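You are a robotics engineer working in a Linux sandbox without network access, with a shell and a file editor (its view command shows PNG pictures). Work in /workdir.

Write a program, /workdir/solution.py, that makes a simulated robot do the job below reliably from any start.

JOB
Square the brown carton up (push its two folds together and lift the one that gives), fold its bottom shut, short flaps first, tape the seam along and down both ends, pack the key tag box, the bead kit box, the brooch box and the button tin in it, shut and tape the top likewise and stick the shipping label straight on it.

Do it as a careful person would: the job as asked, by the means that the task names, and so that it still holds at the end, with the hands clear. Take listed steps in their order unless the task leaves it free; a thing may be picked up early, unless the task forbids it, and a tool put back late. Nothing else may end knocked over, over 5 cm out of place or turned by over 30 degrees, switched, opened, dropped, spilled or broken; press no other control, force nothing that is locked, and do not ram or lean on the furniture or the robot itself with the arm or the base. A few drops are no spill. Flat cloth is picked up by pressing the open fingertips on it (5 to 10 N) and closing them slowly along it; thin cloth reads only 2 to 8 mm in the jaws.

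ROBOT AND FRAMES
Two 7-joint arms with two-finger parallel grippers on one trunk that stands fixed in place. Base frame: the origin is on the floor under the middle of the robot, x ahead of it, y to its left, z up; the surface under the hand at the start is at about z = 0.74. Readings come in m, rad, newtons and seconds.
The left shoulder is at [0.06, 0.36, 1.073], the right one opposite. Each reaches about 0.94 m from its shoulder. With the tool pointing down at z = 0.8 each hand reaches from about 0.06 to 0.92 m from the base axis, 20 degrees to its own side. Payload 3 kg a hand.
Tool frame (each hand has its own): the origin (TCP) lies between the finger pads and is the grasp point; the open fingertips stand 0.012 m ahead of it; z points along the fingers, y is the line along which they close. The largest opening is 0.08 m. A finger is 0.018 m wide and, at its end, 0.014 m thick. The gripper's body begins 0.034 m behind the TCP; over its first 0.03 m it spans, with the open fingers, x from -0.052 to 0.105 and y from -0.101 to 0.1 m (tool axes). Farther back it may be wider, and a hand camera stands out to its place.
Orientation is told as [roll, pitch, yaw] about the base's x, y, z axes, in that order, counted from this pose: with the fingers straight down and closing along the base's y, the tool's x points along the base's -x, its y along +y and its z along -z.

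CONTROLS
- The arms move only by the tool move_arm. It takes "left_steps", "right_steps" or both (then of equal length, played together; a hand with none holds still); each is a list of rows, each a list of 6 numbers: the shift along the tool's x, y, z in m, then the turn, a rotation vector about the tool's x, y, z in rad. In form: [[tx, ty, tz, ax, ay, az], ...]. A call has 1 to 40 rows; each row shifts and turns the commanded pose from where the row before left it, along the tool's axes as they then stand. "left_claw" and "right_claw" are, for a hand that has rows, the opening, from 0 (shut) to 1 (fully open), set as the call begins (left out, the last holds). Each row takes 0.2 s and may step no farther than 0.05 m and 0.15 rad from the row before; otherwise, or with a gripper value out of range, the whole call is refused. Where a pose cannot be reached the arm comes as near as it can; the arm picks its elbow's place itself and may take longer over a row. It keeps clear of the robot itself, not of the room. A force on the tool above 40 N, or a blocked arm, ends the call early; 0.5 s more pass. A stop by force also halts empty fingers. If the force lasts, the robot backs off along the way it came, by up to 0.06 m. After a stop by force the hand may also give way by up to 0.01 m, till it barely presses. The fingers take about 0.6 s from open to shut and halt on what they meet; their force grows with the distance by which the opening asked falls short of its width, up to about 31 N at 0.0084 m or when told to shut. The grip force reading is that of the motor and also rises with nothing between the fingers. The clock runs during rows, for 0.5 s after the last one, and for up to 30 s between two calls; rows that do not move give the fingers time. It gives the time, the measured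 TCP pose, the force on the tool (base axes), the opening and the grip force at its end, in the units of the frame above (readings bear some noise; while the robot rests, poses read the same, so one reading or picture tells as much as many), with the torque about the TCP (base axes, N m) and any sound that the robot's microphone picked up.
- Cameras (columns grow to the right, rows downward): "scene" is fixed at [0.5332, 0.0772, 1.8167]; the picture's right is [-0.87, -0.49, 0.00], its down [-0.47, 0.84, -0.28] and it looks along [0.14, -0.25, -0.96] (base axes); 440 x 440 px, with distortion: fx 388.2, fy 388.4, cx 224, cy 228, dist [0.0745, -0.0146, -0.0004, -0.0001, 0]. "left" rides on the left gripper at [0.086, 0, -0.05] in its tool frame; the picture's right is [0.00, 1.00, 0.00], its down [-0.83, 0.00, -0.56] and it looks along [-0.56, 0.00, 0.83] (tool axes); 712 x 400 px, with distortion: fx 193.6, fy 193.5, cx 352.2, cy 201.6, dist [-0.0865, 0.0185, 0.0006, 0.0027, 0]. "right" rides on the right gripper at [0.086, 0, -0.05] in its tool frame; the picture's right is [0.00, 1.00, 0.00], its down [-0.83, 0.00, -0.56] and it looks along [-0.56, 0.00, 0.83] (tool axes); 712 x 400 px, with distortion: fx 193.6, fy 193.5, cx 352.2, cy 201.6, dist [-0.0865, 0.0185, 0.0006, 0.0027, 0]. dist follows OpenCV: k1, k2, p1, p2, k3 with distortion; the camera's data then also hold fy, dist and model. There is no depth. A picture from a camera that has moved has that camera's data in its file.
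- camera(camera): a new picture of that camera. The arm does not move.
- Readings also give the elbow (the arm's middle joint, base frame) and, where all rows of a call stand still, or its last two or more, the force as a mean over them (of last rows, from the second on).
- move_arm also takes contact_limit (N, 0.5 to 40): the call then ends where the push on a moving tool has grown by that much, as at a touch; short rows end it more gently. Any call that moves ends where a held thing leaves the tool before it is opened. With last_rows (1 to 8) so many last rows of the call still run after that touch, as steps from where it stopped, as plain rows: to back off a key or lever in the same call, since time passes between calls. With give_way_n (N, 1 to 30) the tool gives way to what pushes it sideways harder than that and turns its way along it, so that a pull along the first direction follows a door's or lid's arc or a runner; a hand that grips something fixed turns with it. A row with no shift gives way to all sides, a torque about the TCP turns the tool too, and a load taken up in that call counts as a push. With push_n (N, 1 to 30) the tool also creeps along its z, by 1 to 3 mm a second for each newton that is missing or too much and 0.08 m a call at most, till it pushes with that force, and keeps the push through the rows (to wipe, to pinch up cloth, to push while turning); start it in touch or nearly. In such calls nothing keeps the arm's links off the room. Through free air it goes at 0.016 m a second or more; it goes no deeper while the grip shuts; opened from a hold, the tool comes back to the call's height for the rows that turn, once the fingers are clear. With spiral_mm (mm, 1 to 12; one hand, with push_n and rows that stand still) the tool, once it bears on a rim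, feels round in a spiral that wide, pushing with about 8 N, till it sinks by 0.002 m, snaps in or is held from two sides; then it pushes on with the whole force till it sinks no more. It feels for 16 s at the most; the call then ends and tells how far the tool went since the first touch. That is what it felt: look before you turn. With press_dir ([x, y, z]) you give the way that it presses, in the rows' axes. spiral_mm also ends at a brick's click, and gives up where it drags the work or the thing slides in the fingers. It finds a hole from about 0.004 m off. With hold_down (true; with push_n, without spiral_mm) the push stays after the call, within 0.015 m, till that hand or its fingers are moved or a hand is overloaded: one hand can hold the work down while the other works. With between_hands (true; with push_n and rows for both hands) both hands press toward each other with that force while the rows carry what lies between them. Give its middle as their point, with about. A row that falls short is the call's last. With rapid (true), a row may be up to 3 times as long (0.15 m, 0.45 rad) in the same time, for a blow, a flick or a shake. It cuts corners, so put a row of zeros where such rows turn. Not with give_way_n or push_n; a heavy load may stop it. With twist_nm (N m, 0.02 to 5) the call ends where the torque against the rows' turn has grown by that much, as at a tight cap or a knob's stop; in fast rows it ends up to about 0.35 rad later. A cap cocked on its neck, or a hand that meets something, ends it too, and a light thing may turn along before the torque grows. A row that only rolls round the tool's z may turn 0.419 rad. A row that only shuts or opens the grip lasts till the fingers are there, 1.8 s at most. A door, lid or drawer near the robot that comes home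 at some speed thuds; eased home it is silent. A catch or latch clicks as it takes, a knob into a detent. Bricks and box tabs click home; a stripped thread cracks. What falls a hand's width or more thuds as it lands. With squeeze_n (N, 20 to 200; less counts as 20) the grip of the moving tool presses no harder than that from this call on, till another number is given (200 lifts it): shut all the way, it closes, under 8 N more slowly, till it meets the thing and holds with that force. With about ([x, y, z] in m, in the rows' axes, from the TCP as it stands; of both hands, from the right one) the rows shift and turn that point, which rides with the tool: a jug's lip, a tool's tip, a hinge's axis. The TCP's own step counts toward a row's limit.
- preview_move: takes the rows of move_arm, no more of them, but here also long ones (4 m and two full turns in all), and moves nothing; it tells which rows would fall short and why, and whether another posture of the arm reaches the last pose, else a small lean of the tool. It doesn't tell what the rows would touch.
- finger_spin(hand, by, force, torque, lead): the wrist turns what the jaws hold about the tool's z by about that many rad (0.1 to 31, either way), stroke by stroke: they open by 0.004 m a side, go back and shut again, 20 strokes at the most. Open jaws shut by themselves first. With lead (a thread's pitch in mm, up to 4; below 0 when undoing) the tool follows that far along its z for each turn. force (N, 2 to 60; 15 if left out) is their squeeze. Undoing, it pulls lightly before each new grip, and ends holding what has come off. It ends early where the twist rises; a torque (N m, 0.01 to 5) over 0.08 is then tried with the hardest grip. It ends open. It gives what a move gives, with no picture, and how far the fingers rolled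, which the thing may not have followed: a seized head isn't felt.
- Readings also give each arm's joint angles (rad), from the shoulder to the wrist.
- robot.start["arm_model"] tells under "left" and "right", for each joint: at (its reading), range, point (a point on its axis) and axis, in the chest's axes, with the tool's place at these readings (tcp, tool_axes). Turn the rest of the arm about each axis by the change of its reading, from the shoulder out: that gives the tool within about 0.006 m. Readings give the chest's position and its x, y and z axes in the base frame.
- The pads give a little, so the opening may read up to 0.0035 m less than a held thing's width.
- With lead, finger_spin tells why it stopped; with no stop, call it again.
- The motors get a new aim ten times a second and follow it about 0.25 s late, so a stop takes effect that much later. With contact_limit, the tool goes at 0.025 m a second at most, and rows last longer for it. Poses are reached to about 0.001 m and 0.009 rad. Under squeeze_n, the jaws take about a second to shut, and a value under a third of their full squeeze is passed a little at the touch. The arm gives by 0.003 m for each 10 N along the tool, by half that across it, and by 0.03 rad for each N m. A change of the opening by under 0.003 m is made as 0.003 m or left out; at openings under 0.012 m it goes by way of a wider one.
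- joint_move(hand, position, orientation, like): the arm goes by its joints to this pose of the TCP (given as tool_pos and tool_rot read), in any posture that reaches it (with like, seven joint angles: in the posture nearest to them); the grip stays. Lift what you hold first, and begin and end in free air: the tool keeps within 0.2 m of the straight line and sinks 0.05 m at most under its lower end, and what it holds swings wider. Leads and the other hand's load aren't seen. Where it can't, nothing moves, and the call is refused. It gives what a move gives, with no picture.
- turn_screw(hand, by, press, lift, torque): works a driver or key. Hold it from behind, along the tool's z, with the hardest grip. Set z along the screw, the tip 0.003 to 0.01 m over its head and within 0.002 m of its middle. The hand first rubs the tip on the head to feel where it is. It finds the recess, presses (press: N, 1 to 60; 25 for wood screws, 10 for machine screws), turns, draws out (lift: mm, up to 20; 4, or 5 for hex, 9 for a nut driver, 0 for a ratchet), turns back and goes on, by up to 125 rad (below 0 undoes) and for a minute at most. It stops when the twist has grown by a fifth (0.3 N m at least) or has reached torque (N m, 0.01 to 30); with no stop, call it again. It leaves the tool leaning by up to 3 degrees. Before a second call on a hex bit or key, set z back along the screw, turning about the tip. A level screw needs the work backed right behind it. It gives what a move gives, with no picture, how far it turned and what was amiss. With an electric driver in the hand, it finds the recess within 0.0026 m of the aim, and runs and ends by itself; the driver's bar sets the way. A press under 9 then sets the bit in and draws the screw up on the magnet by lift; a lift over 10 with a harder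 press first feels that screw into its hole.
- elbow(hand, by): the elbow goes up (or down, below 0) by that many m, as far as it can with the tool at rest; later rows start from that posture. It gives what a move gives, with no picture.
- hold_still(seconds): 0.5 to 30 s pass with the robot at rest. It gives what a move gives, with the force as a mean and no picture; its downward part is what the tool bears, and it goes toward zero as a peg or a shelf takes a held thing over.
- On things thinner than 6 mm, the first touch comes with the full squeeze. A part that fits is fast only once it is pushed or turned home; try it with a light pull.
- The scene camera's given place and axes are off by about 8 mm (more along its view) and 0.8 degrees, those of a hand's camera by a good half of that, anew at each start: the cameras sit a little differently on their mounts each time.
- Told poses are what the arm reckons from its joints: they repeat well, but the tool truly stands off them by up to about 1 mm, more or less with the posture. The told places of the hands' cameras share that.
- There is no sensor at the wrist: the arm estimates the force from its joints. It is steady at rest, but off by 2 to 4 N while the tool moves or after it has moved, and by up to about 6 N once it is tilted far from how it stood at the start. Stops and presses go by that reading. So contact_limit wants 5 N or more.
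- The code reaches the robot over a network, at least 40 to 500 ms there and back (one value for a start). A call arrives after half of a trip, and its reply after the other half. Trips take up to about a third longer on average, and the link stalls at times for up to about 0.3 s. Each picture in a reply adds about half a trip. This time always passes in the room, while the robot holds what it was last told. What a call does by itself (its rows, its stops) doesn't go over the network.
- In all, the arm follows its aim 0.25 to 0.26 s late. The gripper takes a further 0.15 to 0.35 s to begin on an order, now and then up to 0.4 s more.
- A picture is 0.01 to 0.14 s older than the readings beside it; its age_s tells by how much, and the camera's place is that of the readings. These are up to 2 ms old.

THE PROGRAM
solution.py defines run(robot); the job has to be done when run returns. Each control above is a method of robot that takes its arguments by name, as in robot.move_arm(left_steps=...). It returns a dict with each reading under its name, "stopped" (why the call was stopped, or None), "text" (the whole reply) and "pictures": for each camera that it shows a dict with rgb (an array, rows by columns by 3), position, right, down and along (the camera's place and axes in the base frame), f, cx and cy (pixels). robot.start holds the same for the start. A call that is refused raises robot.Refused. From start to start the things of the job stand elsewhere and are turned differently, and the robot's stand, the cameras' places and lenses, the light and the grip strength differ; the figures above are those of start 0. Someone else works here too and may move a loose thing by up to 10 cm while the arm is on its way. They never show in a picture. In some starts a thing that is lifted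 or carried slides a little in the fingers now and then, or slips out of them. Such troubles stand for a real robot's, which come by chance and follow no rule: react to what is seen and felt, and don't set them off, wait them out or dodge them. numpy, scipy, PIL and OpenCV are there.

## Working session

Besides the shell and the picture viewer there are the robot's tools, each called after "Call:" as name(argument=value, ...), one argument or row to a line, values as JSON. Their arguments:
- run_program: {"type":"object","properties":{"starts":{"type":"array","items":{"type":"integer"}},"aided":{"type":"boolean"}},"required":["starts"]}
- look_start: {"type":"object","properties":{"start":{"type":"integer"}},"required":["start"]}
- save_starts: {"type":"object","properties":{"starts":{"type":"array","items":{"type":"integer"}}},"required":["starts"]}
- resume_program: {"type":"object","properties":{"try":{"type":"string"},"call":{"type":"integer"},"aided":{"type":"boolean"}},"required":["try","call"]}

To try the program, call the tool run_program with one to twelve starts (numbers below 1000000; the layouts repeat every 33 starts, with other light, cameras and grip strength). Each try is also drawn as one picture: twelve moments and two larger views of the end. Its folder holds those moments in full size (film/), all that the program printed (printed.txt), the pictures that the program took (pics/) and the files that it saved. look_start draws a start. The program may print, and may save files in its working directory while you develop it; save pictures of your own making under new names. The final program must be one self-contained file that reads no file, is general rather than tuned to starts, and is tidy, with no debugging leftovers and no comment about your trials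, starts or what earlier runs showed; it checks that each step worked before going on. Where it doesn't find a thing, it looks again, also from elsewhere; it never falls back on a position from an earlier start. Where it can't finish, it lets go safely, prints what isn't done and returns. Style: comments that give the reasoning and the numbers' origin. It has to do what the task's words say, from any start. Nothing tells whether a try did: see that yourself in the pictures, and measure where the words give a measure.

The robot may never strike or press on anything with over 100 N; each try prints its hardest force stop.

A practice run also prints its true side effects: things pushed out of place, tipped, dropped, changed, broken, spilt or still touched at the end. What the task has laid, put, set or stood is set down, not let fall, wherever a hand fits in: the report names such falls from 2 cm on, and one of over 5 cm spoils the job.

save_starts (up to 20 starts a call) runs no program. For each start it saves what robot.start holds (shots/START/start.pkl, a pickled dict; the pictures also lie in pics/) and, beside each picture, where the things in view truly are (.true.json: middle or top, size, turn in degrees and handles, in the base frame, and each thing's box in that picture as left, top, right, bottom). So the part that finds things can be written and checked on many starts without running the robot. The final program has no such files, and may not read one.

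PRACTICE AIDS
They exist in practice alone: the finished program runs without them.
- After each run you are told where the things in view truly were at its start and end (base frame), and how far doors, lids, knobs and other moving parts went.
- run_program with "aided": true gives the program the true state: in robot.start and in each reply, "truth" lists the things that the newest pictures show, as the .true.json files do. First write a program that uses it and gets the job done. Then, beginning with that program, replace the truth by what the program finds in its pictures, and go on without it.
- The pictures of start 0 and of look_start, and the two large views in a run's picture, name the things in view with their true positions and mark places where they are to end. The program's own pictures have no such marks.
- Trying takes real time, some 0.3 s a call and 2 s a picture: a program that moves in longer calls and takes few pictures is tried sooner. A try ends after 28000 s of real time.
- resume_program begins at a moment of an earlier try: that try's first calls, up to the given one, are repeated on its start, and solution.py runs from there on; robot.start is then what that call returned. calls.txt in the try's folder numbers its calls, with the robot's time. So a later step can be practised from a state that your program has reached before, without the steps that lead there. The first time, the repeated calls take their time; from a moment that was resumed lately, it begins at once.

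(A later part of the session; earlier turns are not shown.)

```bash
cd /workdir && sed -n 1,370p src/e_job.py
```

```text
# ---------------------------------------------------------------- the job

# The hand's body just fits between the short flaps, so the goods go in a row across the middle, two high.
# For each: the grasp's offset and lean, which let the camera clear the near rim, then its y and its height.
PACKING = (('bead kit box', 0.029, 8, 0.03, 0.032), ('brooch box', 0, 12, -0.046, 0.035),
           ('key tag box', 0.029, 8, 0.031, 0.056), ('button tin', 0, 12, -0.045, 0.054))


class Job:
    """The steps of the job. Each goes on from the state that it finds, so that it can be tried again."""

    def __init__(self, robot):
        self.robot, self.arms = robot, Arms(robot)
        self.mounts = {hand: np.zeros(6) for hand in HANDS}
        self.views = {hand: View(hand, robot.start['pictures'][hand], self.mounts) for hand in HANDS}      # the newest
        self.site = vec(0.62, -0.11)        # where both arms have most freedom for all that is done to the carton
        self.box, self.bottom = None, 0     # its frame, and how far the lower flaps are folded in
        self.flaps, self.former = np.zeros(4), []       # the upper flaps' angles, and those that they may still have
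        self.inside = {}                    # how much the open box showed of each of the goods' colours
        self.gun_astray = None              # where the gun was last taken up, till it is back in its place

    def steps(self):
        return (('looking at the table', self.survey), ('making room', self.make_room),
                ('squaring the carton up', self.square_up), ('standing it bottom up', self.stand_up),
                ('folding the bottom', self.fold), ('taping the bottom', self.tape),
                ('turning it over', self.turn_over), ('packing', self.pack), ('folding the top', self.fold),
                ('taping the top', self.tape), ('labelling', self.stick_label))

    def attempt(self, name, step):
        """Tries a step till it works, and gives whether it did. It bears with a dozen slips, or four other troubles."""
        troubles = 0
        while troubles < 12:
            try:
                if troubles and self.box is not None:
                    self.measure_box()
                step()
                return True
            except Trouble as trouble:
                print('Trouble in %s: %s' % (name, trouble))
                troubles += 1 if isinstance(trouble, Slipped) else 3
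                self.let_go()
        return False

    def let_go(self):
        """Puts down what the hands hold, and draws them back from what they touch."""
        arms = self.arms
        with suppress(Trouble):
            if arms.holds('right') and self.gun_astray is not None:
                arms.move({'right': raised(arms.measured('right'), 0.08)}, step=0.01)
                self.put_gun()
        for hand in HANDS:
            with suppress(Trouble):
                if arms.holds(hand):
                    self.set_down([raised(arms.aim[hand], TABLE + 0.015 - arms.aim[hand][2, 3])], hand)
            if arms.aim[hand][2, 3] < SAFE_HEIGHT - 0.01:
                with suppress(Trouble):
                    arms.grip({hand: arms.width(hand) + 0.014})
                with suppress(Trouble):
                    back = backed(arms.aim[hand], 0.03)
                    arms.move({hand: [back, raised(back, 0.06)]}, step=0.01)

    # ------------------------------------------------------------ looking and feeling

    def picture(self, hand):
        picture = self.robot.camera(camera=hand)['pictures'][hand]
        self.views[hand] = View(hand, picture, self.mounts, self.views[hand].table)
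        return self.views[hand]

    def look(self, poses):
        with suppress(Hindered):        # a picture from wherever the hand has got to is of use as well
            self.arms.prepare_all({hand: [T] * 2 for hand, T in poses.items()}, self.site)
            self.arms.move(poses, opening={hand: 0.08 for hand in poses})
        return [self.picture(hand) for hand in poses]

    def retire(self, hand):
        """Takes a hand out of the other one's way, to where its camera still has the site in view."""
        watching = shifted(view_pose(vec(*self.site, ON_FLAPS), 55 * OUTWARD[hand]), (-0.08, -0.28 * OUTWARD[hand], 0))
        if distance(self.arms.aim[hand], watching) > 0.01:
            self.arms.prepare(hand, [watching] * 2)
            self.arms.grip({hand: 0.08})

    def seek(self, name, find, hands, near, round_by=0.):
        """Looks for a thing where it was last seen, and then from farther off and from other sides."""
        for azimuths, away in (((-55, 55 + round_by), 0.42), ((-40, 40), 0.56), ((-95, 95), 0.5)):
            found = find(self.look({hand: view_pose(near[:3, 3], azimuths[HANDS.index(hand)], away) for hand in hands}))
            if found is not None:
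                return found
        raise Trouble('the %s is not to be seen' % name)

    def approach(self, name, find, place, plan, avoid=()):
        """Brings the hands to the first poses of the paths plan(place), which are over the thing, and looks at
        it again from there. If it has been moved, begins anew. Gives the thing's place."""
        for _ in range(4):
            paths = plan(place)
            self.arms.prepare_all(paths, self.site, avoid)
            self.arms.move({hand: path[0] for hand, path in paths.items()}, opening={hand: 0.08 for hand in paths})
            seen = find([self.picture(hand) for hand in paths])
            if seen is not None and distance(seen, place) < 0.012 and angle_between(seen, place) < 8:
                return seen
            place = self.seek(name, find, list(paths), place) if seen is None else seen
        raise Trouble('the %s does not stay in place' % name)

    def feel(self, hand, direction, force, give, reach):
        """Goes on in that direction till the hand pushes with `force`; `give` is how far it yields to a newton."""
        self.arms.move({hand: self.arms.aim[hand]}, dwell=1)
        free, gone = self.arms.force(hand), 0.
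        for _ in range(20):
            missing = force - (free - self.arms.force(hand)) @ direction
            if abs(missing) < 1.5:
                return gone
            step = min(missing * give, 0.004)
            gone += step
            if gone > reach:
                break
            self.arms.move({hand: shifted(self.arms.aim[hand], step * direction)}, dwell=2)
        raise Trouble('the %s hand feels nothing where the carton should be' % hand)

    def expect(self, flaps, angle):
        """Notes the angle at which those upper flaps are to rest. Till they are seen, they may also stand as before."""
        self.former.append(self.flaps)
        self.flaps = np.where([flap in flaps for flap in FLAPS], angle, self.flaps)

    def see_box(self, views):
        def on_its_side(floor, skew):
            return rolled(raised(floor, CARD / 2 + (SIDE - CARD / 2) * cosd(skew)), 90)
        if self.box[2, 2] < 0.5:
            found = find_carton(views, on_its_side, level(*self.box[:2, 3], TABLE, heading(self.box[:3, 0])),
                                [np.zeros(4)], [self.bottom] * 4)
            if found is None:
                return None
            if abs(found[1]) > 20:
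                raise Trouble('the carton does not stay square')
            self.box = on_its_side(found[0], 0)
        else:
            found = find_carton(views, lambda box, skew: box, self.box, [self.flaps] + self.former, [self.bottom] * 4)
            if found is None:
                return None
            self.box, self.flaps, self.former = found[0], found[2], []
        return self.box

    def measure_box(self, hands=HANDS):
        """The box is light and yields a little to every touch. A hand that is not named looks on from where it is.
        The right hand goes round with the box, to keep its end in view."""
        def find(views):
            return self.see_box(views + [self.picture(hand) for hand in HANDS if hand not in hands])
        round_by = np.clip(heading(self.box[:3, 0]) - WORK_YAW, 0, 35)
        return self.seek('carton', find, hands, raised(self.box, 0.02), round_by)

    def see_flat(self, views):
        return find_flat(views, self.table)

    def survey(self):
        """Finds the things. The flat carton, seen from three sides by each hand, also shows how the cameras sit."""
        views = list(self.views.values())
        for x, away in ((0.65, 0.46), (0.58, 0.56)):
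            for y, azimuth in ((0.3, 0), (0.05, 50), (0, 100)):
                views += self.look({hand: view_pose(vec(x, -0.15 - y * OUTWARD[hand], TABLE), azimuth * OUTWARD[hand], away)
                                    for hand in HANDS})
            for hand in HANDS:
                self.mounts[hand] = np.r_[camera_shift([view for view in views if view.hand == hand]), 0, 0, 0]
            self.table = find_table(views)
            self.flat = find_flat(views, self.table, calibrate=True)
            self.goods = {name: find_good(views, self.table, name) for name in GOODS}
            self.gun, self.label = find_gun(views, self.table), find_label(views, self.table)
            things = {'flat carton': self.flat, 'tape gun': self.gun, 'label': self.label, **self.goods}
            missing = [name for name, place in things.items() if place is None]
            if not missing:
                break
        else:
            raise Trouble('not to be seen: ' + ', '.join(missing))
        columns = self.table[:, (GRID[0, :, 1] > -0.35) & (GRID[0, :, 1] < 0)]
        self.front = GRID[0, 0, 0] + CELL * np.median(columns.argmax(0))
        self.leaflet = find_leaflet(views, self.table)
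        self.arms.fixtures = self.fixtures()

    # ------------------------------------------------------------ making room

    def fixtures(self):
        """What has to stay where it is, as boxes: the feeder, the gun and the leaflet."""
        return [(self.label @ pose((0.014, 0, -0.04)), (0.071, 0.06, 0.04)),
                (self.gun @ pose((0.066, 0, 0)), (0.087, 0.0625, GUN_MIDDLE)),
                (self.gun @ pose((-0.0865, -0.0165, 0)), (0.0665, 0.012, 0.015))] + self.leaflet

    def others(self, name):
        return self.fixtures() + [(place, GOODS[other][1]) for other, place in self.goods.items() if other != name]

    def make_room(self):
        work = work_points()

        def drawback(site):
            # The carton must stand on the table, and the left hand reaches 0.77 m with the fingers down.
            lack = (self.front + 0.095 - site[0], np.linalg.norm(site - SHOULDER['left'][:2]) - 0.77,
                    0.012 - clearance(work + (*site, 0), self.fixtures()))
            return 10 * np.maximum(lack, 0).sum() + np.linalg.norm(site - self.site)
        self.site = min((vec(x, y) for x in sweep(0.5, 0.7, 0.01) for y in sweep(-0.22, 0.02, 0.01)), key=drawback)
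        for _ in range(10):
            way = self.flat_way(self.flat)
            needed = np.vstack([work + (*self.site, 0)] + [flat_points(T) for T in densify(way, 0.03, 10)])
            in_the_way = [name for name, place in self.goods.items()
                          if clearance(needed, [(place, GOODS[name][1])]) < 0.02]
            if in_the_way:
                self.retire('right')
                self.put_aside(max(in_the_way, key=lambda name: self.grasps(name)[0][0]), needed)
            elif distance(self.flat, way[-1]) > 0.015 or angle_between(self.flat, way[-1]) > 6:
                self.drag()
            else:
                return
        raise Trouble('the flat carton does not come to its place')

    def flat_way(self, flat):
        """The shortest way to the site that keeps off the fixtures; it is turned at one place on the way."""
        def drawback(way):
            lack = [0.015 - clearance(flat_points(T), self.fixtures()) for T in densify(way, 0.04, 15)]
            return 10 * np.maximum(lack, 0).sum() + sum(map(distance, way, way[1:]))
        places = [flat[:2, 3], self.site] + [(x, y) for x in self.front + sweep(0.09, 0.27, 0.03)
                                             for y in sweep(-0.28, 0, 0.035)]
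        return min(([flat, level(*place, TABLE, heading(flat[:3, 0])), level(*place, TABLE, WORK_YAW),
                     level(*self.site, TABLE, WORK_YAW)] for place in places), key=drawback)

    def drag(self):
        """Both hands press on the flat carton with 10 N and take it along: they grip it better than the table."""
        def plan(flat):
            way = self.flat_way(flat)
            yaw = heading(flat[:3, 0])
            by = wrap(WORK_YAW - yaw)
            first = np.clip(np.mean(DRAG_RANGE) - by / 2, *DRAG_RANGE)
            last = np.clip(first + by, *DRAG_RANGE)
            # Where the left hand would have to stretch, both go toward it, as far as they stay on the carton.
            stretch = (SHOULDER['left'] - at(level(*flat[:3, 3], first), (-0.11, 0, 0))) * (1, 1, 0)
            room = np.maximum(vec(0.165, 0.105, 0) - 0.11 * np.abs(turn(UP, first - yaw)[:, 0]), 0)
            aside = np.clip(max(0, np.linalg.norm(stretch) - 0.7) * unit(stretch) @ flat[:3, :3], -room, room)
            frames = [level(*(T[:3, 3] + turn(UP, yaw + now - first) @ aside), now)
                      for T, now in zip(way, (first, first, last, last))]
            frames = densify(frames if abs(last - first - by) < 1 else frames[:3], 0.05, 6)
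            return {hand: [drag_pose(hand, frames[0], 0.11, 0.1), drag_pose(hand, frames[0], 0.11, 0.012)]
                    + [drag_pose(hand, T, 0.11, -0.004) for T in frames] + [drag_pose(hand, frames[-1], 0.11, 0.05)]
                    for hand in HANDS}
        paths = plan(self.approach('flat carton', self.see_flat, self.flat, plan))
        self.arms.move({hand: path[1] for hand, path in paths.items()}, opening={hand: 0 for hand in HANDS}, step=0.02)
        self.arms.move({hand: path[2] for hand, path in paths.items()}, step=0.005)
        self.flat = level(*self.site, TABLE, WORK_YAW)
        self.arms.move({hand: path[3:] for hand, path in paths.items()}, step=0.015, spin=5)
        self.flat = self.seek('flat carton', self.see_flat, HANDS, self.flat)

    def grasps(self, name, choices=None):
        """Grasps on one of the goods, best first, each with its merit: room round the hand, and plainness."""
        half, rated = GOODS[name][1], []
        spins = range(0, 360, 30 if name == 'button tin' else 180)
        offsets = (0, 0.02, -0.02) if half[0] > 0.04 else (0,)
        choices = choices or [(offset, depth, lean, tilt) for offset in offsets for depth in (0.018, 0.012)
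                              for lean in (0, 20, -20) for tilt in (0, 12, -12, 22, -22)]
        things = self.others(name) + ([] if self.flat is None else [(self.flat, (0.187, 0.126, 0.008))])
        points = hand_points(2 * half[1] + 0.016)
        for spin in spins:
            for offset, depth, lean, tilt in choices:
                grasp = grasp_pose(name, spin, offset, depth, lean, tilt)
                tool = self.goods[name] @ grasp
                room = min(clearance(at(tool, points), things), at(tool, points)[:, 2].min() - TABLE, 0.008)
                awkward = abs(lean) / 20 + abs(tilt) / 8 + abs(offset) / 0.02 + abs(depth - 0.018) / 0.01 + tool[0, 0]
                rated.append((room - 0.0007 * awkward, grasp))
        return sorted(rated, key=lambda entry: -entry[0])

    def pick(self, name, choices, onward):
        """Takes one of the goods up with the left hand; onward(grasp) is the path that follows. Gives the grasp."""
        width, chosen = 2 * GOODS[name][1][1], []

        def find(views):
            found = find_good(views, self.table, name)
            if found is None:
                return None
            # Of the turns in which the thing looks the same, keep the one that it was known by.
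            spin = wrap(heading(found[:3, 0]) - heading(self.goods[name][:3, 0]), 180) * (name != 'button tin')
            return level(*found[:3, 3], heading(self.goods[name][:3, 0]) + spin)

        def plan(place):
            self.goods[name] = place
            for _, grasp in self.grasps(name, choices)[:40]:
                path = [raised(place @ grasp, 0.075), place @ grasp, raised(place @ grasp, 0.075)] + onward(grasp)
                if self.arms.ease('left', path) > 0.1:
                    chosen.append(grasp)
                    return {'left': path}
            raise Trouble('the %s is out of reach' % name)

        self.goods[name] = self.approach(name, find, self.goods[name], plan)
        tool = self.goods[name] @ chosen[-1]
        self.arms.move({'left': raised(tool, 0.03)}, opening={'left': width + 0.016}, step=0.02)
        self.arms.move({'left': tool}, step=0.008)
        self.arms.grip({'left': 0}, squeeze_n=20)
        if abs(self.arms.width('left') - width) > 0.006:
            raise Slipped('the %s is not in the hand' % name)
        self.arms.move({'left': raised(tool, 0.06)}, step=0.015)
        return chosen[-1]

    def put_aside(self, name, needed):
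        """Sets one of the goods down at the nearest free place outside the room that the work needs."""
        half, others = GOODS[name][1], self.others(name)
        around = np.array([(x, y, 0) for x in sweep(-0.045, 0.045, 0.015) for y in sweep(-0.045, 0.045, 0.015)])

        def drawback(place):
            good = level(*place, TABLE + half[2], 0)
            cell = tuple(np.round((place + (0, 0.07) - GRID[0, 0]) / CELL).astype(int))
            lack = (0.035 - clearance(needed, [(good, half)]), 0.015 - clearance(at(good, around), others),
                    0.012 - clearance(at(good @ grasp_pose(name, 0, 0, 0.012), hand_points(0.08)), others),
                    0.1 * (not self.table[cell]))
            return 30 * np.maximum(lack, 0).sum() + np.linalg.norm(place - self.goods[name][:2, 3])
        place = min((vec(x, y) for x in sweep(self.front + 0.06, 0.78, 0.02) for y in sweep(0.1, 0.44, 0.02)), key=drawback)

        def goal(grasp):
            return min((level(*place, TABLE + half[2], yaw) for yaw in range(0, 360, 30 if name == 'button tin' else 180)),
                       key=lambda good: (good @ grasp)[0, 0])

        grasp = self.pick(name, None, lambda grasp: [raised(goal(grasp) @ grasp, 0.06), goal(grasp) @ grasp])
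        # It is carried low, in case it slips, unless that takes it too near to the feeder.
        way = [raised(T, 0.06) for T in (self.goods[name], goal(grasp))]
        if min(clearance(np.vstack([block(T, 0, half), at(T @ grasp, hand_points(0.08))]), others)
               for T in densify(way)) < 0.015:
            way = [raised(T, 0.05) for T in way]
        self.arms.move({'left': [T @ grasp for T in way] + [raised(goal(grasp) @ grasp, 0.012)]}, step=0.03)
        self.set_down([raised(goal(grasp) @ grasp, -0.003)])
        self.goods[name] = goal(grasp)
        self.arms.move({'left': raised(self.arms.aim['left'], 0.06)}, step=0.02)

    def set_down(self, path, hand='left'):
        self.arms.move({hand: path}, step=0.003, contact_limit=6)
        self.arms.grip({hand: self.arms.width(hand) + 0.014})

    # ------------------------------------------------------------ the carton

    def square_up(self):
        if self.flat is None:
            return

        def plan(flat):
            stages = [fold_poses(flat, angle, 0.003) for angle in range(0, 136, 5)]
            return {hand: [raised(fold_poses(flat, 0, -0.012)[hand], 0.1)] + together(stages)[hand][:number]
                    for hand, number in (('left', 22), ('right', 28))}
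        flat = self.approach('flat carton', self.see_flat, self.flat, plan)
        move, across = self.arms.move, flat[:3, 0]

        def lifted(press):
            poses = fold_poses(flat, 0, press)
            return {**poses, 'left': shifted(poses['left'], UP * 0.04 + across * 0.002)}

        def opened(angle, rise=0.):
            return fold_poses(flat, angle, np.interp(angle, (14, 35), (0.009, 0.004)), rise)

        def right_alone(angles, press, down):
            return {'right': [fold_poses(flat, angle, press, down=down)['right'] for angle in angles]}

        beside = fold_poses(flat, 0, -0.012)
        move({hand: [raised(T, 0.03), raised(T, 0.004)] for hand, T in beside.items()},
             opening={hand: 0.04 for hand in HANDS}, step=0.012, dwell=1)
        move(beside, step=0.001)        # the fingertips come down to the table itself
        move(fold_poses(flat, 0, 0.007), step=0.004)
        # Lifting the left fold by 0.04 m while the folds are pushed together makes the tube spring open.
        move(lifted(0.007), step=0.006)
        # The arms give way, so 0.012 m on each side are about 25 N. Near its dead centre the tube needs time.
        move(lifted(0.012), step=0.001, dwell=12)
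        move(together([opened(14, 10), opened(18, 5), opened(22)]), step=0.004)
        move(together([opened(angle) for angle in range(25, 71, 5)]), step=0.01, spin=3)
        move(together([fold_poses(flat, angle, 0.006, down=0.003) for angle in range(75, 106, 5)]), step=0.006)
        # The creases spring back, so the right hand goes on alone to 137 degrees; then the tube rests square.
        move(right_alone([105], 0.006, 0.005), step=0.003)
        left = self.arms.aim['left']
        move({'left': [shifted(left, 0.02 * (UP - across)), shifted(left, 0.15 * UP - 0.13 * across)]}, step=0.02)
        move(right_alone(range(110, 131, 5), 0.002, 0.005), step=0.008)
        move(right_alone((135, 137), 0.002, 0.004), step=0.004)
        move(right_alone(range(130, 79, -5), 0, 0.003), step=0.012)
```

```bash
cd /workdir && sed -n 371,720p src/e_job.py
```

```text
        self.flat, self.box = None, rolled(raised(flat, SIDE), 90)
        move({'right': shifted(self.arms.aim['right'], 0.03 * across + 0.06 * UP)}, step=0.01)
        self.measure_box()

    def roll(self, box, goal, along):
        """Clamps the box by its ends, gives it a quarter turn in the air and sets it down at `goal`."""
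        paths = {}
        for hand in HANDS:
            choices = roll_paths(hand, box, goal, along)
            paths[hand] = choices[self.arms.easiest(hand, choices)]
        self.arms.prepare_all(paths, self.site)

        def go(part, **options):
            self.arms.move({hand: path[part] for hand, path in paths.items()}, **options)
        go(0, opening={hand: 0.035 for hand in HANDS})
        go(1, step=0.006)
        go(slice(2, -2), step=0.02, spin=5)
        go(slice(-2, None), step=0.008)
        self.arms.move({hand: shifted(path[-1], 0.15 * UP + 0.02 * OUTWARD[hand] * goal[:3, 0])
                        for hand, path in paths.items()})

    def stand_up(self):
        if self.box[2, 2] < 0.5:
            goal = level(*self.site, ON_FLAPS, WORK_YAW)
            self.roll(self.box, goal, 0.02)
            self.box = goal
            self.measure_box()

    def turn_over(self):
        if not self.bottom:
            self.spin(WORK_YAW - heading(self.box[:3, 0]))
            goal = rolled(level(*self.site, TABLE + SIDE, WORK_YAW), 90)
            self.roll(rolled(self.box, 180), raised(goal, 0.002), -0.02)
            self.box, self.bottom, self.flaps = goal, 90, np.zeros(4)
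            self.measure_box()
        if self.box[2, 2] < 0.5:
            goal = level(*self.site, ON_BOTTOM, WORK_YAW)
            self.roll(self.box, raised(goal, 0.003), 0.035)
            self.box = goal
            self.measure_box()

    def fold(self):
        self.retire('left')
        for number, flap in enumerate(FLAPS):
            # The short flaps must lie under the long ones, and those must be alike, or pressing them shifts the box.
            short = FLAPS[flap][0]
            for tries in count():
                if self.flaps[number] >= (72 if short else 36):
                    break
                if tries == 3:
                    raise Trouble('the %s flap does not stay down' % flap)
                self.arms.prepare('right', [flap_pose(self.box, flap, angle) for angle in (0, 45, 90, 0)])
                # A flap that hasn't been bent yet stands more truly upright than it can be measured.
                self.stroke(flap, self.flaps[number] * (abs(self.flaps[number]) > 9))
                if short:
                    self.crease(flap)
                self.measure_box(['right'])

    def stroke(self, flap, first):
        """Presses on a flap's edge and takes it round till it lies level. It springs half of the way back."""
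        path, move = [flap_pose(self.box, flap, angle) for angle in sweep(first, 90, 6)], self.arms.move
        move({'right': raised(path[0], 0.02)}, opening={'right': 0 if FLAPS[flap][0] else 0.05})
        move({'right': path[0]}, step=0.01)
        self.expect([flap], 45)
        # A flap that has been bent the other way needs time to take the new bend.
        move({'right': path[1:]}, step=0.012, dwell=20 * bool(first))
        back = [flap_pose(self.box, flap, angle) for angle in (78, 66, 54, 42, 30)]
        move({'right': back + [raised(back[-1], 0.025)]}, step=0.02)

    def crease(self, flap):
        """Bends a short flap far into the box and pinches its crease, so that it stays down under the long ones."""
        def on_face(angles):
            # The inner finger presses, first with its outer edge and then with its inner one; the other passes the wall.
            return [flap_pose(self.box, flap, angle, *((0.042, 0.036) if angle <= 90 else (0.028, 0.022)))
                    for angle in angles]
        move, first = self.arms.move, on_face([30])[0]
        move({'right': [raised(first, 0.05), first]}, opening={'right': 0.044}, step=0.02)
        move({'right': on_face([*sweep(36, 90, 9), 100, 110, 120])}, step=0.012)
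        if self.arms.force('right')[2] > 20:
            raise Trouble('a finger has come down on the rim')
        self.flaps[list(FLAPS).index(flap)] = 88
        with suppress(Slipped):     # the flap passes between the fingers, which feels like a thing that is lost
            move({'right': raised(flap_pose(self.box, flap, 90, 0.0033), -0.0165)}, opening={'right': 0.012})
        self.robot.hold_still(seconds=5)
        move({'right': on_face([120])}, opening={'right': 0.044}, dwell=1)
        move({'right': on_face([100, 80, 60])}, step=0.02)

    def spin(self, by):
        """Slides the box round between both hands. They take it by its ends or its sides, as their range allows."""
        for _ in range(6):
            if abs(by) < 4:
                return
            yaw = heading(self.box[:3, 0])
            first = wrap(yaw - np.mean(SPIN_RANGE) + 5 * np.sign(by), 90) + np.mean(SPIN_RANGE) - 5 * np.sign(by)
            reach = SIDE if round((first - yaw) / 90) % 2 else END
            part = np.clip(first + by, *SPIN_RANGE) - first
            way = [level(*(self.box[:2, 3] + share * (self.site - self.box[:2, 3])), self.box[2, 3], first + share * part)
                   for share in sweep(0, 1, 6 / abs(part))]

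            def both(frames, beyond, height=0.):
                return {hand: [raised(spin_pose(hand, frame, reach + beyond), height) for frame in frames] for hand in HANDS}
            self.arms.prepare_all({hand: both(way[:1], 0.04, 0.1)[hand] + both(way, 0)[hand] for hand in HANDS}, self.site)
            self.arms.move(both(way[:1], 0.01, 0.07), opening={hand: 0.06 for hand in HANDS})
            self.arms.move(both(way[:1], 0.01), step=0.012)
            self.arms.move(both(way[:1], -0.005), step=0.005)
            self.arms.move(both(way, -0.005), step=0.02, spin=6)
            self.arms.move(both(way[-1:], 0.01), step=0.01)
            self.arms.move(both(way[-1:], 0.015, 0.07), step=0.015)
            # The box's x stays toward the right hand, so a half turn swaps the flaps' names.
            self.box = level(*way[-1][:3, 3], wrap(yaw + part + 90, 180) - 90)
            if abs(wrap(yaw + part + 90)) > 90:
                self.flaps = self.flaps[[1, 0, 3, 2]]
            by -= part + wrap(heading(self.measure_box()[:3, 0]) - yaw - part, 180)
        raise Trouble('the carton does not turn')

    # ------------------------------------------------------------ tape

    def tape(self):
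        """The wrist can't take the gun round both corners, so each half is taped from its own end, overlapping."""
        if self.gun_astray is not None:
            self.take_gun(lambda gun: [[raised(T, 0.1) @ GUN_GRIP for T in (gun, self.gun)]])
            self.put_gun()
            self.measure_box()
        for tries in count():
            bare = [hand for hand in HANDS if not taped(self.views.values(), self.box, OUTWARD[hand])]
            if not bare:
                return
            if tries == 3:
                raise Trouble('the tape does not hold')
            self.spin(TAPE_YAW - heading(self.box[:3, 0]) - 180 * ('right' not in bare))
            self.arms.prepare('right', [raised(self.gun, 0.17) @ GUN_GRIP, self.gun @ GUN_GRIP])
            self.arms.prepare('left', [hold_pose(self.box, 0.08), hold_pose(self.box, 0)])
            self.arms.move({'left': hold_pose(self.box, 0.07)}, opening={'left': 0.08})
            self.arms.move({'left': hold_pose(self.box, -0.007)}, step=0.008)
            self.take_gun(self.ways_to_tape)
            self.run_tape()
            self.put_gun()
            self.arms.move({'left': hold_pose(self.box, 0.07)}, step=0.015)
            self.retire('left')
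            self.measure_box(['right'])

    def ways_to_tape(self, gun):
        """The gun is lifted, swung round over free table and tipped on its edge on the way to the box."""
        work = tape_way(self.box)
        ways = [[raised(gun, 0.27), level(0.7, -0.45, 1.08, heading(gun[:3, 0]) + by),
                 raised(work[0], max(0, 1.05 - (work[0] @ GUN_GRIP)[2, 3]))] for by in (-70, -35, 0, 30, 60)]
        return [[T @ GUN_GRIP for T in way + work + way[::-1]] for way in ways]

    def take_gun(self, ways):
        """Takes the gun up and goes the first part, up to three poses, of the easiest of ways(gun)."""
        chosen = []

        def plan(gun):
            tool = gun @ GUN_GRIP
            paths = [[raised(tool, 0.17), tool] + way + [self.gun @ GUN_GRIP] for way in ways(gun)]
            chosen[:] = paths[self.arms.easiest('right', paths)]
            return {'right': chosen}
        gun = self.approach('tape gun', lambda views: find_gun(views, self.table),
                            self.gun if self.gun_astray is None else self.gun_astray, plan)
        if self.gun_astray is None and distance(gun, self.gun) > 0.02:
            self.gun = gun      # someone has given it another place
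        tool, way = gun @ GUN_GRIP, chosen[2:-1]
        self.arms.move({'right': raised(tool, 0.06)}, opening={'right': 0.05})
        self.arms.move({'right': tool}, step=0.012)
        self.gun_astray = gun
        self.arms.grip({'right': 0}, squeeze_n=200)
        if abs(self.arms.width('right') - 0.022) > 0.004:
            raise Trouble('the tape gun is not in the hand')
        self.arms.move({'right': raised(tool, 0.03)}, step=0.01)
        self.arms.move({'right': way[:3]}, step=0.03, spin=6)

    def run_tape(self):
        way, along, arms = [gun @ GUN_GRIP for gun in tape_way(self.box)], self.box[:3, 0], self.arms
        arms.sounds = ''
        # The tape's end takes from about 6 N on, and then the tape is heard coming off the roll.
        for force in (8, 11, 14):
            arms.move({'right': way[:2]}, step=0.02)
            self.feel('right', -along, force, 0.0007, 0.03)
            arms.move({'right': raised(arms.aim['right'], 0.047)}, step=0.005)
            if 'rip' in arms.sounds:
                break
            arms.move({'right': shifted(arms.aim['right'], 0.03 * along)}, step=0.01)
        else:
            raise Trouble('the tape does not take')
        arms.move({'right': way[2:5]}, step=0.012, spin=5)
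        self.feel('right', -UP, 8, 0.0004, 0.02)
        self.expect(FLAPS, 90)
        arms.move({'right': shifted(arms.aim['right'], -along * (END + 0.003))}, step=0.008)
        arms.move({'right': [raised(arms.aim['right'], 0.02), way[-1]]}, step=0.015)

    def put_gun(self):
        """Goes back by a way that the arm can follow from its present posture, or else changes that."""
        arms, tool = self.arms, self.gun @ GUN_GRIP
        ways = [way[-3:] for way in self.ways_to_tape(self.gun)]
        if distance(arms.aim['right'], tool) < 0.3:
            ways = [[raised(tool, max(0.1, arms.aim['right'][2, 3] - tool[2, 3]))]]
        with suppress(Hindered):
            arms.move({'right': max(ways, key=lambda way: arms.ease_now('right', way + [tool]))}, step=0.03, spin=6)
        if angle_between(arms.aim['right'], tool) > 1 or arms.ease_now('right', [tool]) < 0:
            arms.prepare('right', [raised(tool, 0.17), tool])
        arms.move({'right': [raised(tool, 0.1), raised(tool, 0.015)]}, step=0.02)
        self.set_down([raised(tool, -0.002)], 'right')
        self.gun_astray = None
        arms.move({'right': raised(tool, 0.15)}, opening={'right': 0.05}, step=0.02)

    # ------------------------------------------------------------ packing

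    def bend_near_flap(self, there, back, opening):
        """The left hand takes the near flap along one path and lets it go along the other, while the right
        hand holds the box by pressing on the right flap's edge."""
        move, brace = self.arms.move, [brace_pose(self.box, height) for height in (0.03, 0.004)]
        self.retire('left')
        self.arms.prepare('right', brace)
        move({'right': brace}, opening={'right': 0.07}, step=0.02)
        self.feel('right', -UP, 20, 0.0004, 0.022)
        self.arms.prepare('left', there + back)
        move({'left': there[0]}, opening={'left': opening}, step=0.03)
        move({'left': there[1:]}, step=0.007, dwell=25)
        move({'left': back}, step=0.015)
        self.retire('left')
        move({'right': brace_pose(self.box, 0.04)}, step=0.015)
        self.measure_box()

    def pack(self):
        if self.goods and self.flaps[3] > -55:
            # Bent to 125 degrees outward, the near flap rests about 70 degrees open.
            out = [opening_pose(self.box, angle) for angle in sweep(self.flaps[3], -125, 7)]
            back = [opening_pose(self.box, angle) for angle in sweep(-125, -75, 7)]
            self.expect(['near'], -72)
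            self.bend_near_flap([raised(out[0], 0.025)] + out, back + [raised(back[-1], 0.05)], 0.04)
            if self.flaps[3] > -55:
                raise Trouble('the near flap does not stay open')
        if self.goods:
            self.look_into_box()
        for name, *how in PACKING:
            if name in self.goods:
                self.put_in(name, *how)
                self.look_into_box()
                if name in self.goods:
                    raise Trouble('the %s is not in the box' % name)
        if self.flaps[3] < -35:
            angles = sweep(self.flaps[3] - 30, 10, 10)
            under = raising_pose(self.box, angles[0], 0.11)
            self.expect(['near'], -17)
            self.bend_near_flap([raised(under, 0.12), under] + [raising_pose(self.box, angle) for angle in angles],
                                [raising_pose(self.box, angle) for angle in sweep(10, -40, 10)]
                                + [raising_pose(self.box, -40, 0.13)], 0)
            if self.flaps[3] < -35:
                raise Trouble('the near flap does not stay up')

    def look_into_box(self):
        """Strikes off the next of the goods if its colour has come into the box. Each shows 600 square mm or more."""
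        self.retire('right')
        views = self.look({'left': view_pose(self.box[:3, 3], -55, 0.3, 0)}) + [self.picture('right')]
        if self.see_box(views) is None:
            raise Trouble('the carton is not in its place')
        name, before = next(iter(self.goods)), self.inside
        self.inside = {name: in_box(views[0], self.box, name) for name in self.goods}
        if before and self.inside[name] > before[name] + 250:
            del self.goods[name]

    def put_in(self, name, offset, lean, y, height):
        def way_in(grasp):
            # It goes down 0.015 m short of the far wall, whose flap stands upright, and on till it touches.
            short = min(y, 0.012)
            tools = [packing_pose(self.box, *place) for place in
                     ((short, 0.24), (short, 0.2), (short, height + 0.004), (y, height), (y, 0.016))]
            spins = range(0, 360, 30 if name == 'button tin' else 180)
            return [min((tool @ level(0, 0, 0, spin) @ grasp for spin in spins), key=lambda T: T[:3, 0] @ self.box[:3, 1])
                    for tool in tools]
        way, move = way_in(self.pick(name, [(offset, 0.012, lean, 0)], way_in)), self.arms.move
        move({'left': [raised(self.arms.aim['left'], way[0][2, 3] - self.arms.aim['left'][2, 3])] + way[:2]}, step=0.03)
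        move({'left': raised(way[2], 0.03)}, step=0.015)
        self.set_down(way[2:])
        free = raised(self.arms.aim['left'], 0.015)
        move({'left': [free, raised(way[2], free[2, 3] - way[2][2, 3]), way[1]]}, step=0.015)

    # ------------------------------------------------------------ the label

    def clear_feeder(self):
        """Turns the box for the label, and slides it out of the way of the hand that takes that off the feeder."""
        needed = np.vstack([at(T, hand_points(0.05)) for slant in SLANTS for T in peel_path(self.label, slant)[:4]])

        def drawback(site):
            box = level(*site, ON_BOTTOM, LABEL_YAW)
            moved = np.vstack([block(T, 0, (END, SIDE, TOP)) for T in densify([self.box, box])]
                              + [at(spin_pose(hand, box, END + 0.01), hand_points(0.06)) for hand in HANDS])
            lack = (self.front + 0.095 - site[0], 0.015 - clearance(needed, [(box, (END, SIDE, TOP))]),
                    0.012 - clearance(moved, self.fixtures()))
            return 10 * np.maximum(lack, 0).sum() + np.linalg.norm(site - (0.59, -0.15))
        self.site = min((vec(x, y) for x in sweep(0.5, 0.66, 0.02) for y in sweep(-0.28, 0.06, 0.02)), key=drawback)
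        self.spin(LABEL_YAW - heading(self.box[:3, 0]))

    def stick_label(self):
        if self.label is not None:
            self.clear_feeder()
            self.lay_label()
        self.retire('left')
        self.measure_box(['right'])
        goal = self.box @ LABEL_GOAL
        label = find_stuck_label(list(self.views.values()), goal)
        self.retire('right')
        if label is None or distance(label, goal) > 0.02 or angle_between(label, goal) > 6:
            raise Trouble('the label does not lie straight on the box')

    def lay_label(self):
        goal, avoid, chosen = self.box @ LABEL_GOAL, [(self.box, (END, SIDE, TOP))], []

        def plan(label):
            paths = [peel_path(label, slant) + lay_path(goal, slant) for slant in SLANTS]
            best = self.arms.easiest('left', paths, avoid, enough=0.3)
            chosen.append(SLANTS[best])
            return {'left': paths[best]}
        self.retire('right')
        self.label = self.approach('label', lambda views: find_label(views, self.table), self.label, plan, avoid)
        move, peel, lay = self.arms.move, peel_path(self.label, chosen[-1]), lay_path(goal, chosen[-1])
        move({'left': peel[:2]}, opening={'left': 0.05}, step=0.02)
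        move({'left': peel[2:4]}, step=0.006)
        self.arms.grip({'left': 0}, squeeze_n=200)
        move({'left': peel[4:]}, step=0.006)
        if on_feeder(self.picture('left'), self.label):
            raise Trouble('the label has stayed on the feeder')
        self.label = None
        move({'left': lay[:2]}, step=0.02)
        move({'left': lay[2:-2]}, step=0.005)
        # The right hand holds the label down while the left one draws its fingers off, and then presses it all on.
        self.arms.prepare('right', [rub_pose(goal, 0.16, 0.06), rub_pose(goal, 0.04, 0)], hand_boxes(lay[-3:]))
        move({'right': rub_pose(goal, 0.16, 0.06)}, opening={'right': 0.04})
        move({'right': [rub_pose(goal, 0.04, 0.03), rub_pose(goal, 0.04, 0.005)]}, step=0.012)
        height = 0.005 - self.feel('right', -UP, 7, 0.0004, 0.02)
        self.arms.grip({'left': 0.012})
        move({'left': lay[-2]}, step=0.004)
        move({'left': lay[-1]}, step=0.015)
        self.retire('left')
        presses = [rub_pose(goal, x, z) for x in sweep(0.02, -0.048, 0.018) for z in (0.012, height, height, 0.012)]
        move({'right': [rub_pose(goal, 0.04, 0.012)] + presses}, step=0.006)


def run(robot):
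    job = Job(robot)
    steps = job.steps()
    for number, (name, step) in enumerate(steps):
        if not job.attempt(name, step):
            print('Not done: %s.' % ', '.join(name for name, _ in steps[number:]))
            return
    print('The carton is packed, taped and labelled.')
```

```bash
cd /workdir && cat dev/hooks.py dev/drive.py; cat rec.py; cat kk.py; cat ed.py; ls dev tmp | head -80
```

```text
import pickle, json, time
LOG=open('log.txt','a')
def fmt(x):
    if isinstance(x,np.ndarray): return '['+' '.join(('%.4f'%v).rstrip('0').rstrip('.') for v in x.ravel())+']'
    if isinstance(x,float): return '%.4g'%x
    return str(x)
def log(*a):
    print(*[fmt(x) for x in a],file=LOG); LOG.flush()
class Proxy:
    """logs each call"""
    def __init__(s,robot,base=0):
        s.r=robot; s.start=robot.start; s.Refused=robot.Refused; s.n=base; s.k=0; s.truth={}; s.fresh=[]; s.note(robot.start); s.quiet=False
    def note(s,r):
        if r.get('truth') is not None:
            s.fresh=[t['name'].replace('brown carton ','') for t in r['truth']]
            for n,t in zip(s.fresh,r['truth']): s.truth[n]=t
    def __getattr__(s,name):
        def f(**kw):
            try: r=getattr(s.r,name)(**kw)
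            except s.Refused as e:
                log('  REFUSED',name,str(e)[:200]); s.n+=1; raise
            s.n+=1
            if name=='camera': s.k+=1; s.note(r); return r
            if name=='preview_move': return r
            hs=[h for h in HANDS if h+'_steps' in kw or kw.get('hand')==h]
            out='#%d t%.0f %s'%(s.n,r['time_s'],'' if name=='move_arm' else name)
            for h in hs:
                out+=' %s %s F%s w%.4f'%(h[0].upper(),fmt(np.round(r[h+'_tool_pos'],3)),fmt(np.round(r[h+'_contact_force'],1)),r[h+'_width'])
                if name=='joint_move': out+=' q'+fmt(np.round(r[h+'_joint angles'],2))
            extra=[l for l in r['text'].split('\n') if l and not l.startswith(('time_s','left','right','chest','stops so far'))]
            log(out,('>> '+' | '.join(extra)[:200]) if extra else '')
            return r
        return f
    def tell(s,c='scene',tag=''):
        s.camera(camera=c); T=s.truth; out=[]
        for n in s.fresh:
            if 'now' in T[n]: out.append('%s=%.0f'%(''.join(w[0] for w in n.split()),T[n]['now']))
        out.sort()
        for n in ('brown carton','red tape gun'):
            if n in s.fresh: out.append('%s %s yaw %s tilt %s'%(n.split()[-1],T[n]['centre'],T[n]['yaw'],T[n]['tilt']))
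        log('  TRUTH#%d'%s.n,tag,' '.join(out))
import base64, zlib, traceback, sys
P=None; RECORD=[]; SUP=[0]; USE_TRUTH=False
def _wrapfit():
    global fit
    f=fit
    def g(*a,**k):
        r=f(*a,**k); SUP[0]=r[1]; return r
    fit=g
_wrapfit()
_picture=Job.picture
def picture(self,hand):
    v=_picture(self,hand); v.n=P.n; v.k=P.k-1; v.truth={n:P.truth[n] for n in P.fresh}; return v
Job.picture=picture
def seen_truth(views):
    T={}
    for v in views: T.update(getattr(v,'truth',{}))
    return T
def record(name,views,args,res):
    RECORD.append(dict(name=name,ordinals=[getattr(v,'k',0) for v in views],pics=[(getattr(v,'n',0),v.hand) for v in views],mounts={h:m.copy() for h,m in views[0].mounts.items()},tables={v.hand:v.table for v in views},args=args,res=res,truth=seen_truth(views)))
    pickle.dump(RECORD,open('record.pkl','wb'))
def errtext(F,c,yaw,per):
    if F is None: return 'NONE s%.2f'%SUP[0]
    return 'e %.1f %.1f %.1f s%.2f'%(*(1000*(F[:2,3]-np.array(c[:2]))),wrap(heading(F[:3,0])-yaw,per),SUP[0])
def rigid(fname,truthof):
    f=globals()[fname]
    def g(views,table,*a,**k):
        F=f(views,table,*a,**k); t=truthof(seen_truth(views),*a); record(fname,views,(a,k),F)
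        log('  SEE#%d'%P.n,fname[5:],*a,'at',None if F is None else np.round(np.r_[F[:2,3],heading(F[:3,0])],3),errtext(F,*t) if t else 's%.2f'%SUP[0])
        return F
    globals()[fname]=g
def t_flat(T):
    if 'brown carton' in T: t=T['brown carton']; return at(level(*t['centre'],t['yaw']),(0.075,0,0)),t['yaw'],360
def t_named(n,add=0,per=360):
    return lambda T:(T[n]['centre'],T[n]['yaw']+add,per) if n in T else None
rigid('find_flat',t_flat); rigid('find_gun',t_named('red tape gun')); rigid('find_label',t_named('shipping label',90))
rigid('find_good',lambda T,n:t_named(n,90*('brooch' in n),180 if 'tin' not in n else 1e-3)(T))
def t_box(T,guess):
    c={n:np.array(T[n]['centre']) for n in ('brown carton','back wall','left wall','right wall') if n in T}
    if 'brown carton' in c and 'back wall' in c: m=(c['brown carton']+c['back wall'])/2
    elif 'left wall' in c and 'right wall' in c: m=(c['left wall']+c['right wall'])/2
    else: return None
    u=np.array(T['back wall']['pivot'])-c['back wall'] if 'back wall' in T else turn(UP,T['brown carton']['yaw'])[:,0] if 'brown carton' in T else c['right wall']-c['left wall']
    g=heading(guess[:3,0]); B=level(*m,g+wrap(heading(u)-g,180)); fl={}
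    for n,t in T.items():
        if n.endswith('flap'):
            p=at(inv(B),t['pivot'])
            if p[2]>0.03: fl[max(FLAPS,key=lambda f:np.dot(FLAPS[f],p[:2]/(END,SIDE)))]=t['now']
    walls=[T[n]['now'] for n in ('left wall','back wall','right wall') if n in T]
    return B,[fl.get(f,np.nan) for f in FLAPS],walls
_find_carton=find_carton
def find_carton(views,frame_of,guess,upper,lower):
    res=_find_carton(views,frame_of,guess,upper,lower); t=t_box(seen_truth(views),guess); lying=frame_of(guess,0)[2,2]<0.5
    record('find_carton',views,(lying,guess,np.array(upper),lower),res); upper=upper[0]
    out='NONE s%.2f'%SUP[0] if res is None else 'at %s skew %.0f flaps %s'%(fmt(np.round(np.r_[res[0][:2,3],heading(res[0][:3,0])],3)),res[1],fmt(np.round(res[2])))
    if t:
        B,fl,walls=t; out+=' '+errtext(None if res is None else res[0],B[:3,3],heading(B[:3,0]),180)+' true z%.3f %s walls %s'%(B[2,3],fmt(np.round(fl)),fmt(np.round(walls)))
        if USE_TRUTH:
            good=level(*B[:2,3],guess[2,3],heading(B[:3,0]))
            if res is None or distance(res[0],good)>0.004 or angle_between(res[0],good)>3: out+=' USED TRUTH'; res=(good,0,np.array(upper,float))
            if not lying: res=(res[0],res[1],np.where(np.isfinite(fl),fl,upper))
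    elif res is not None: out+=' s%.2f'%SUP[0]
    log('  SEE#%d'%P.n,'tube' if lying else 'box',out)
    return res
def logged(fname,text):
    f=globals()[fname]
    def g(view,*a):
        r=f(view,*a); V=[view] if isinstance(view,View) else list(view); record(fname,V,a,r); log('  CHECK#%d'%P.n,fname,text(view,r,*a)); return r
    globals()[fname]=g
def _t(views,r,box,end):
    points = at(box, [[(end * x, y, TOP) for x in sweep(0, 0.1, 0.01)] for y in (-0.008, 0.008, -0.05, 0.05)])
    reds = [view.read(view.tint[..., 0], view.pixels(points)) for view in views]
    return '%d %s share %.2f'%(end,r,np.any([red[:2] > red[2:] + 0.07 for red in reds], 0).mean())
logged('taped',_t)
logged('in_box',lambda view,r,box,name:'%s %d'%(name[:4],r))
logged('on_feeder',lambda view,r,label:'%s %.2f'%(r,np.nanmedian(view.read(view.light,view.pixels(at(label,[[(x,y,0) for x in sweep(-0.02,0.05,0.005)] for y in sweep(-0.03,0.03,0.005)]))))))
logged('find_stuck_label',lambda V,r,goal:'NONE s%.2f'%SUP[0] if r is None else 'off %s %.1f s%.2f'%(fmt(np.round((inv(goal)@r)[:2,3],3)),heading((inv(goal)@r)[:3,0]),SUP[0]))
_run_tape=Job.run_tape
def gun_in_hand(self,tag):
    P.camera(camera='right')
    if 'red tape gun' in P.fresh:
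        t=P.truth['red tape gun']; G=self.arms.measured('right')@inv(GUN_GRIP)
        log('  INHAND#%d'%P.n,tag,np.round(1000*at(inv(G),t['centre']),1),'tilt',t['tilt'],'told %.1f'%np.degrees(np.arccos(G[2,2])))
def run_tape(self):
    gun_in_hand(self,'before'); _run_tape(self); gun_in_hand(self,'after')
Job.run_tape=run_tape
def save_state(job,k):
    d={n:v for n,v in job.__dict__.items() if n not in ('robot','arms','views')}
    pickle.dump(dict(job=d,tables=[v.table for v in job.views.values()],aim=job.arms.aim,now={k:v for k,v in job.arms.now.items() if k not in('pictures','truth')},n=P.n,step=k),open('state_%02d.pkl'%k,'wb'))
def run(robot):
    global P
    S=pickle.loads(zlib.decompress(base64.b64decode(STATE))) if STATE else None
    P=Proxy(robot,S['n'] if S else 0)
    if S:
        job=Job.__new__(Job); job.__dict__.update(dict(leaflet=[],former=[],inside={},gun_astray=None)); job.__dict__.update(S['job']); job.robot=P; P.start=S['now']; job.arms=Arms(P); job.arms.aim=S['aim']; job.arms.fixtures=job.fixtures() if S['step'] else []
        job.views={h:type('V',(),dict(table=t)) for h,t in zip(HANDS,S['tables'])}
        for h in HANDS: job.picture(h)
    else: job=Job(P)
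    for k,(name,step) in enumerate(job.steps()):
        if S and k<S['step'] or k>LAST: continue
        save_state(job,k); log('STEP',k,name,'call',P.n,'t%.0f'%job.arms.now['time_s'],'site',job.site)
        def watched():
            try: step()
            except Exception as e:
                log('FAILED',name,repr(e)[:120],' < '.join('%s:%d'%(f.name,f.lineno) for f in traceback.extract_tb(e.__traceback__)[::-1][:5])); P.tell('scene'); FAILS.extend([k]*(not isinstance(e,Slipped)))
                if FAILS.count(k)>=GIVE_UP or not isinstance(e,Trouble): raise SystemError(repr(e)[:100])
                raise
        try:
            if not job.attempt(name,watched): log('GAVE UP'); return
        except SystemError as e:
            log('GAVE UP'); print('GAVE UP',name,e); return
        if k==0: log('  mounts',*[np.round(m*(1e3,1e3,1e3,57.3,57.3,57.3),2) for m in job.mounts.values()],'front %.3f'%job.front,*[np.round(np.r_[at(F,(-.15,0,-.2))[:2],h[1]],3) for F,h in job.leaflet])
    save_state(job,min(k,LAST)+1); log('DONE t%.0f'%job.arms.now['time_s'])
FAILS=[]; GIVE_UP=3
def print(*a,**k):
    import builtins
    builtins.print(*([x[:110] if isinstance(x,str) else x for x in a] if 'file' not in k else a),**k)
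exec(open('/workdir/kk.py').read())
import pickle,sys,json,re
from PIL import Image
def load(run):
    """records of a run, each with its Views"""
    d=glob.glob('/workdir/runs/%s'%run)[0]; R=pickle.load(open(d+'/record.pkl','rb'))
    files=sorted(glob.glob(d+'/pics/*.png'),key=lambda f:int(f.split('/')[-1].split('_')[0]))
    later=[f for f in files if not f.split('/')[-1].startswith('000')]
    order=sorted({p for r in R for p in r['pics'] if p[0]})
    name={}
    for r in R:
        for p,k in zip(r['pics'],r.get('ordinals',[])): 
            if p[0]: name[p]=later[k]
    for k,p in enumerate(order): name.setdefault(p,later[k] if k<len(later) else None)
    cache={}
    for r in R:
        r['files']=[name[p] if p[0] else d+'/pics/000_%s.png'%p[1] for p in r['pics']]
    return R
def views(r):
    out=[]; m={h:x.copy() for h,x in r['mounts'].items()}
    for f,(n,h) in zip(r['files'],r['pics']):
        assert h in f,(f,h)
        p=json.load(open(f[:-4]+'.json')); p['rgb']=np.array(Image.open(f).convert('RGB')); out.append(View(h,p,m,r['tables'][h]))
    return out
def overlay(v,ev,solids,pad=25,scale=4):
    uv=v.pixels(np.vstack(solids)); x0,y0=np.maximum(uv.min(0).astype(int)-pad,0); x1,y1=np.minimum(uv.max(0).astype(int)+pad,(712,400))
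    b=cv2.applyColorMap(np.clip(ev*200,0,255).astype(np.uint8),cv2.COLORMAP_TURBO)[y0:y1,x0:x1,::-1] if ev.ndim==2 else ev[y0:y1,x0:x1]
    b=cv2.resize(b,None,fx=scale,fy=scale,interpolation=0)
    for p in v.pixels(v.outline(solids)[0]@np.vstack(solids)): cv2.circle(b,tuple(((p+0.5-(x0,y0))*scale).astype(int)),2 if scale>2 else 1,(255,255,255),-1)
    return b
def sheet(ims,cols,name='a.png'):
    h=max(i.shape[0] for i in ims); w=max(i.shape[1] for i in ims); o=np.zeros((h*((len(ims)+cols-1)//cols),w*cols,3),np.uint8)
    for k,i in enumerate(ims): o[h*(k//cols):h*(k//cols)+i.shape[0],w*(k%cols):w*(k%cols)+i.shape[1]]=i
    Image.fromarray(o).save(name)
import os,glob; os.chdir('/workdir/tmp')
for f in sorted(glob.glob('/workdir/src/[a-z]_*.py')): exec(compile(open(f).read(),f,'exec'))
np.set_printoptions(precision=3,suppress=True,linewidth=170)
def show(h,q,path,every=4):
    tr=list(follow(h,q,path))
    for Q,P,F in tr[::every]+tr[-1:]: print(Q[0],'E',P[0,3],'W',P[0,4],'%.2f@%d'%(F.min(),F.argmin()+1))
def sub(p,a,b):
    p='/workdir/src/'+[f for f in __import__('os').listdir('/workdir/src') if f.startswith(p)][0]
    s=open(p).read(); assert s.count(a)==1,(p,a[:80],s.count(a)); open(p,'w').write(s.replace(a,b))
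def between(p,a,b,new):
    """replaces from the start of a up to the start of b"""
    p='/workdir/src/'+[f for f in __import__('os').listdir('/workdir/src') if f.startswith(p)][0]
    s=open(p).read(); assert s.count(a)==1,(p,a[:80],s.count(a)); i=s.index(a); j=s.index(b,i) if b else len(s); open(p,'w').write(s[:i]+new+s[j:])
dev:
aik.py
cam.py
core.py
drive.py
e1.py
e10.py
e11.py
e12.py
e13.py
e14.py
e15.py
e16.py
e17.py
e18.py
e19.py
e2.py
e20.py
e21.py
e22.py
e23.py
e24.py
e25.py
e26.py
e3.py
e4.py
e5.py
e6.py
e7.py
e8.py
e9.py
hooks.py
kin.py
lib0.py
ph.py
plan.py
q1.py
q2.py
q3.py
trace.py
x1.py
x2.py
x3.py
x4.py
x5.py
x6.py
x7.py
x8.py

tmp:
a.png
after.txt
b.png
before.txt
c1.py
c2.py
c3.py
c4.py
g1.py
g2.py
jumps.py
k1.py
k10.py
k11.py
k12.py
k2.py
k3.py
k4.py
k5.py
k6.py
k7.py
k8.py
k9.py
lay.png
log.txt
m.png
m2.png
o.png
r1.py
r2.py
```

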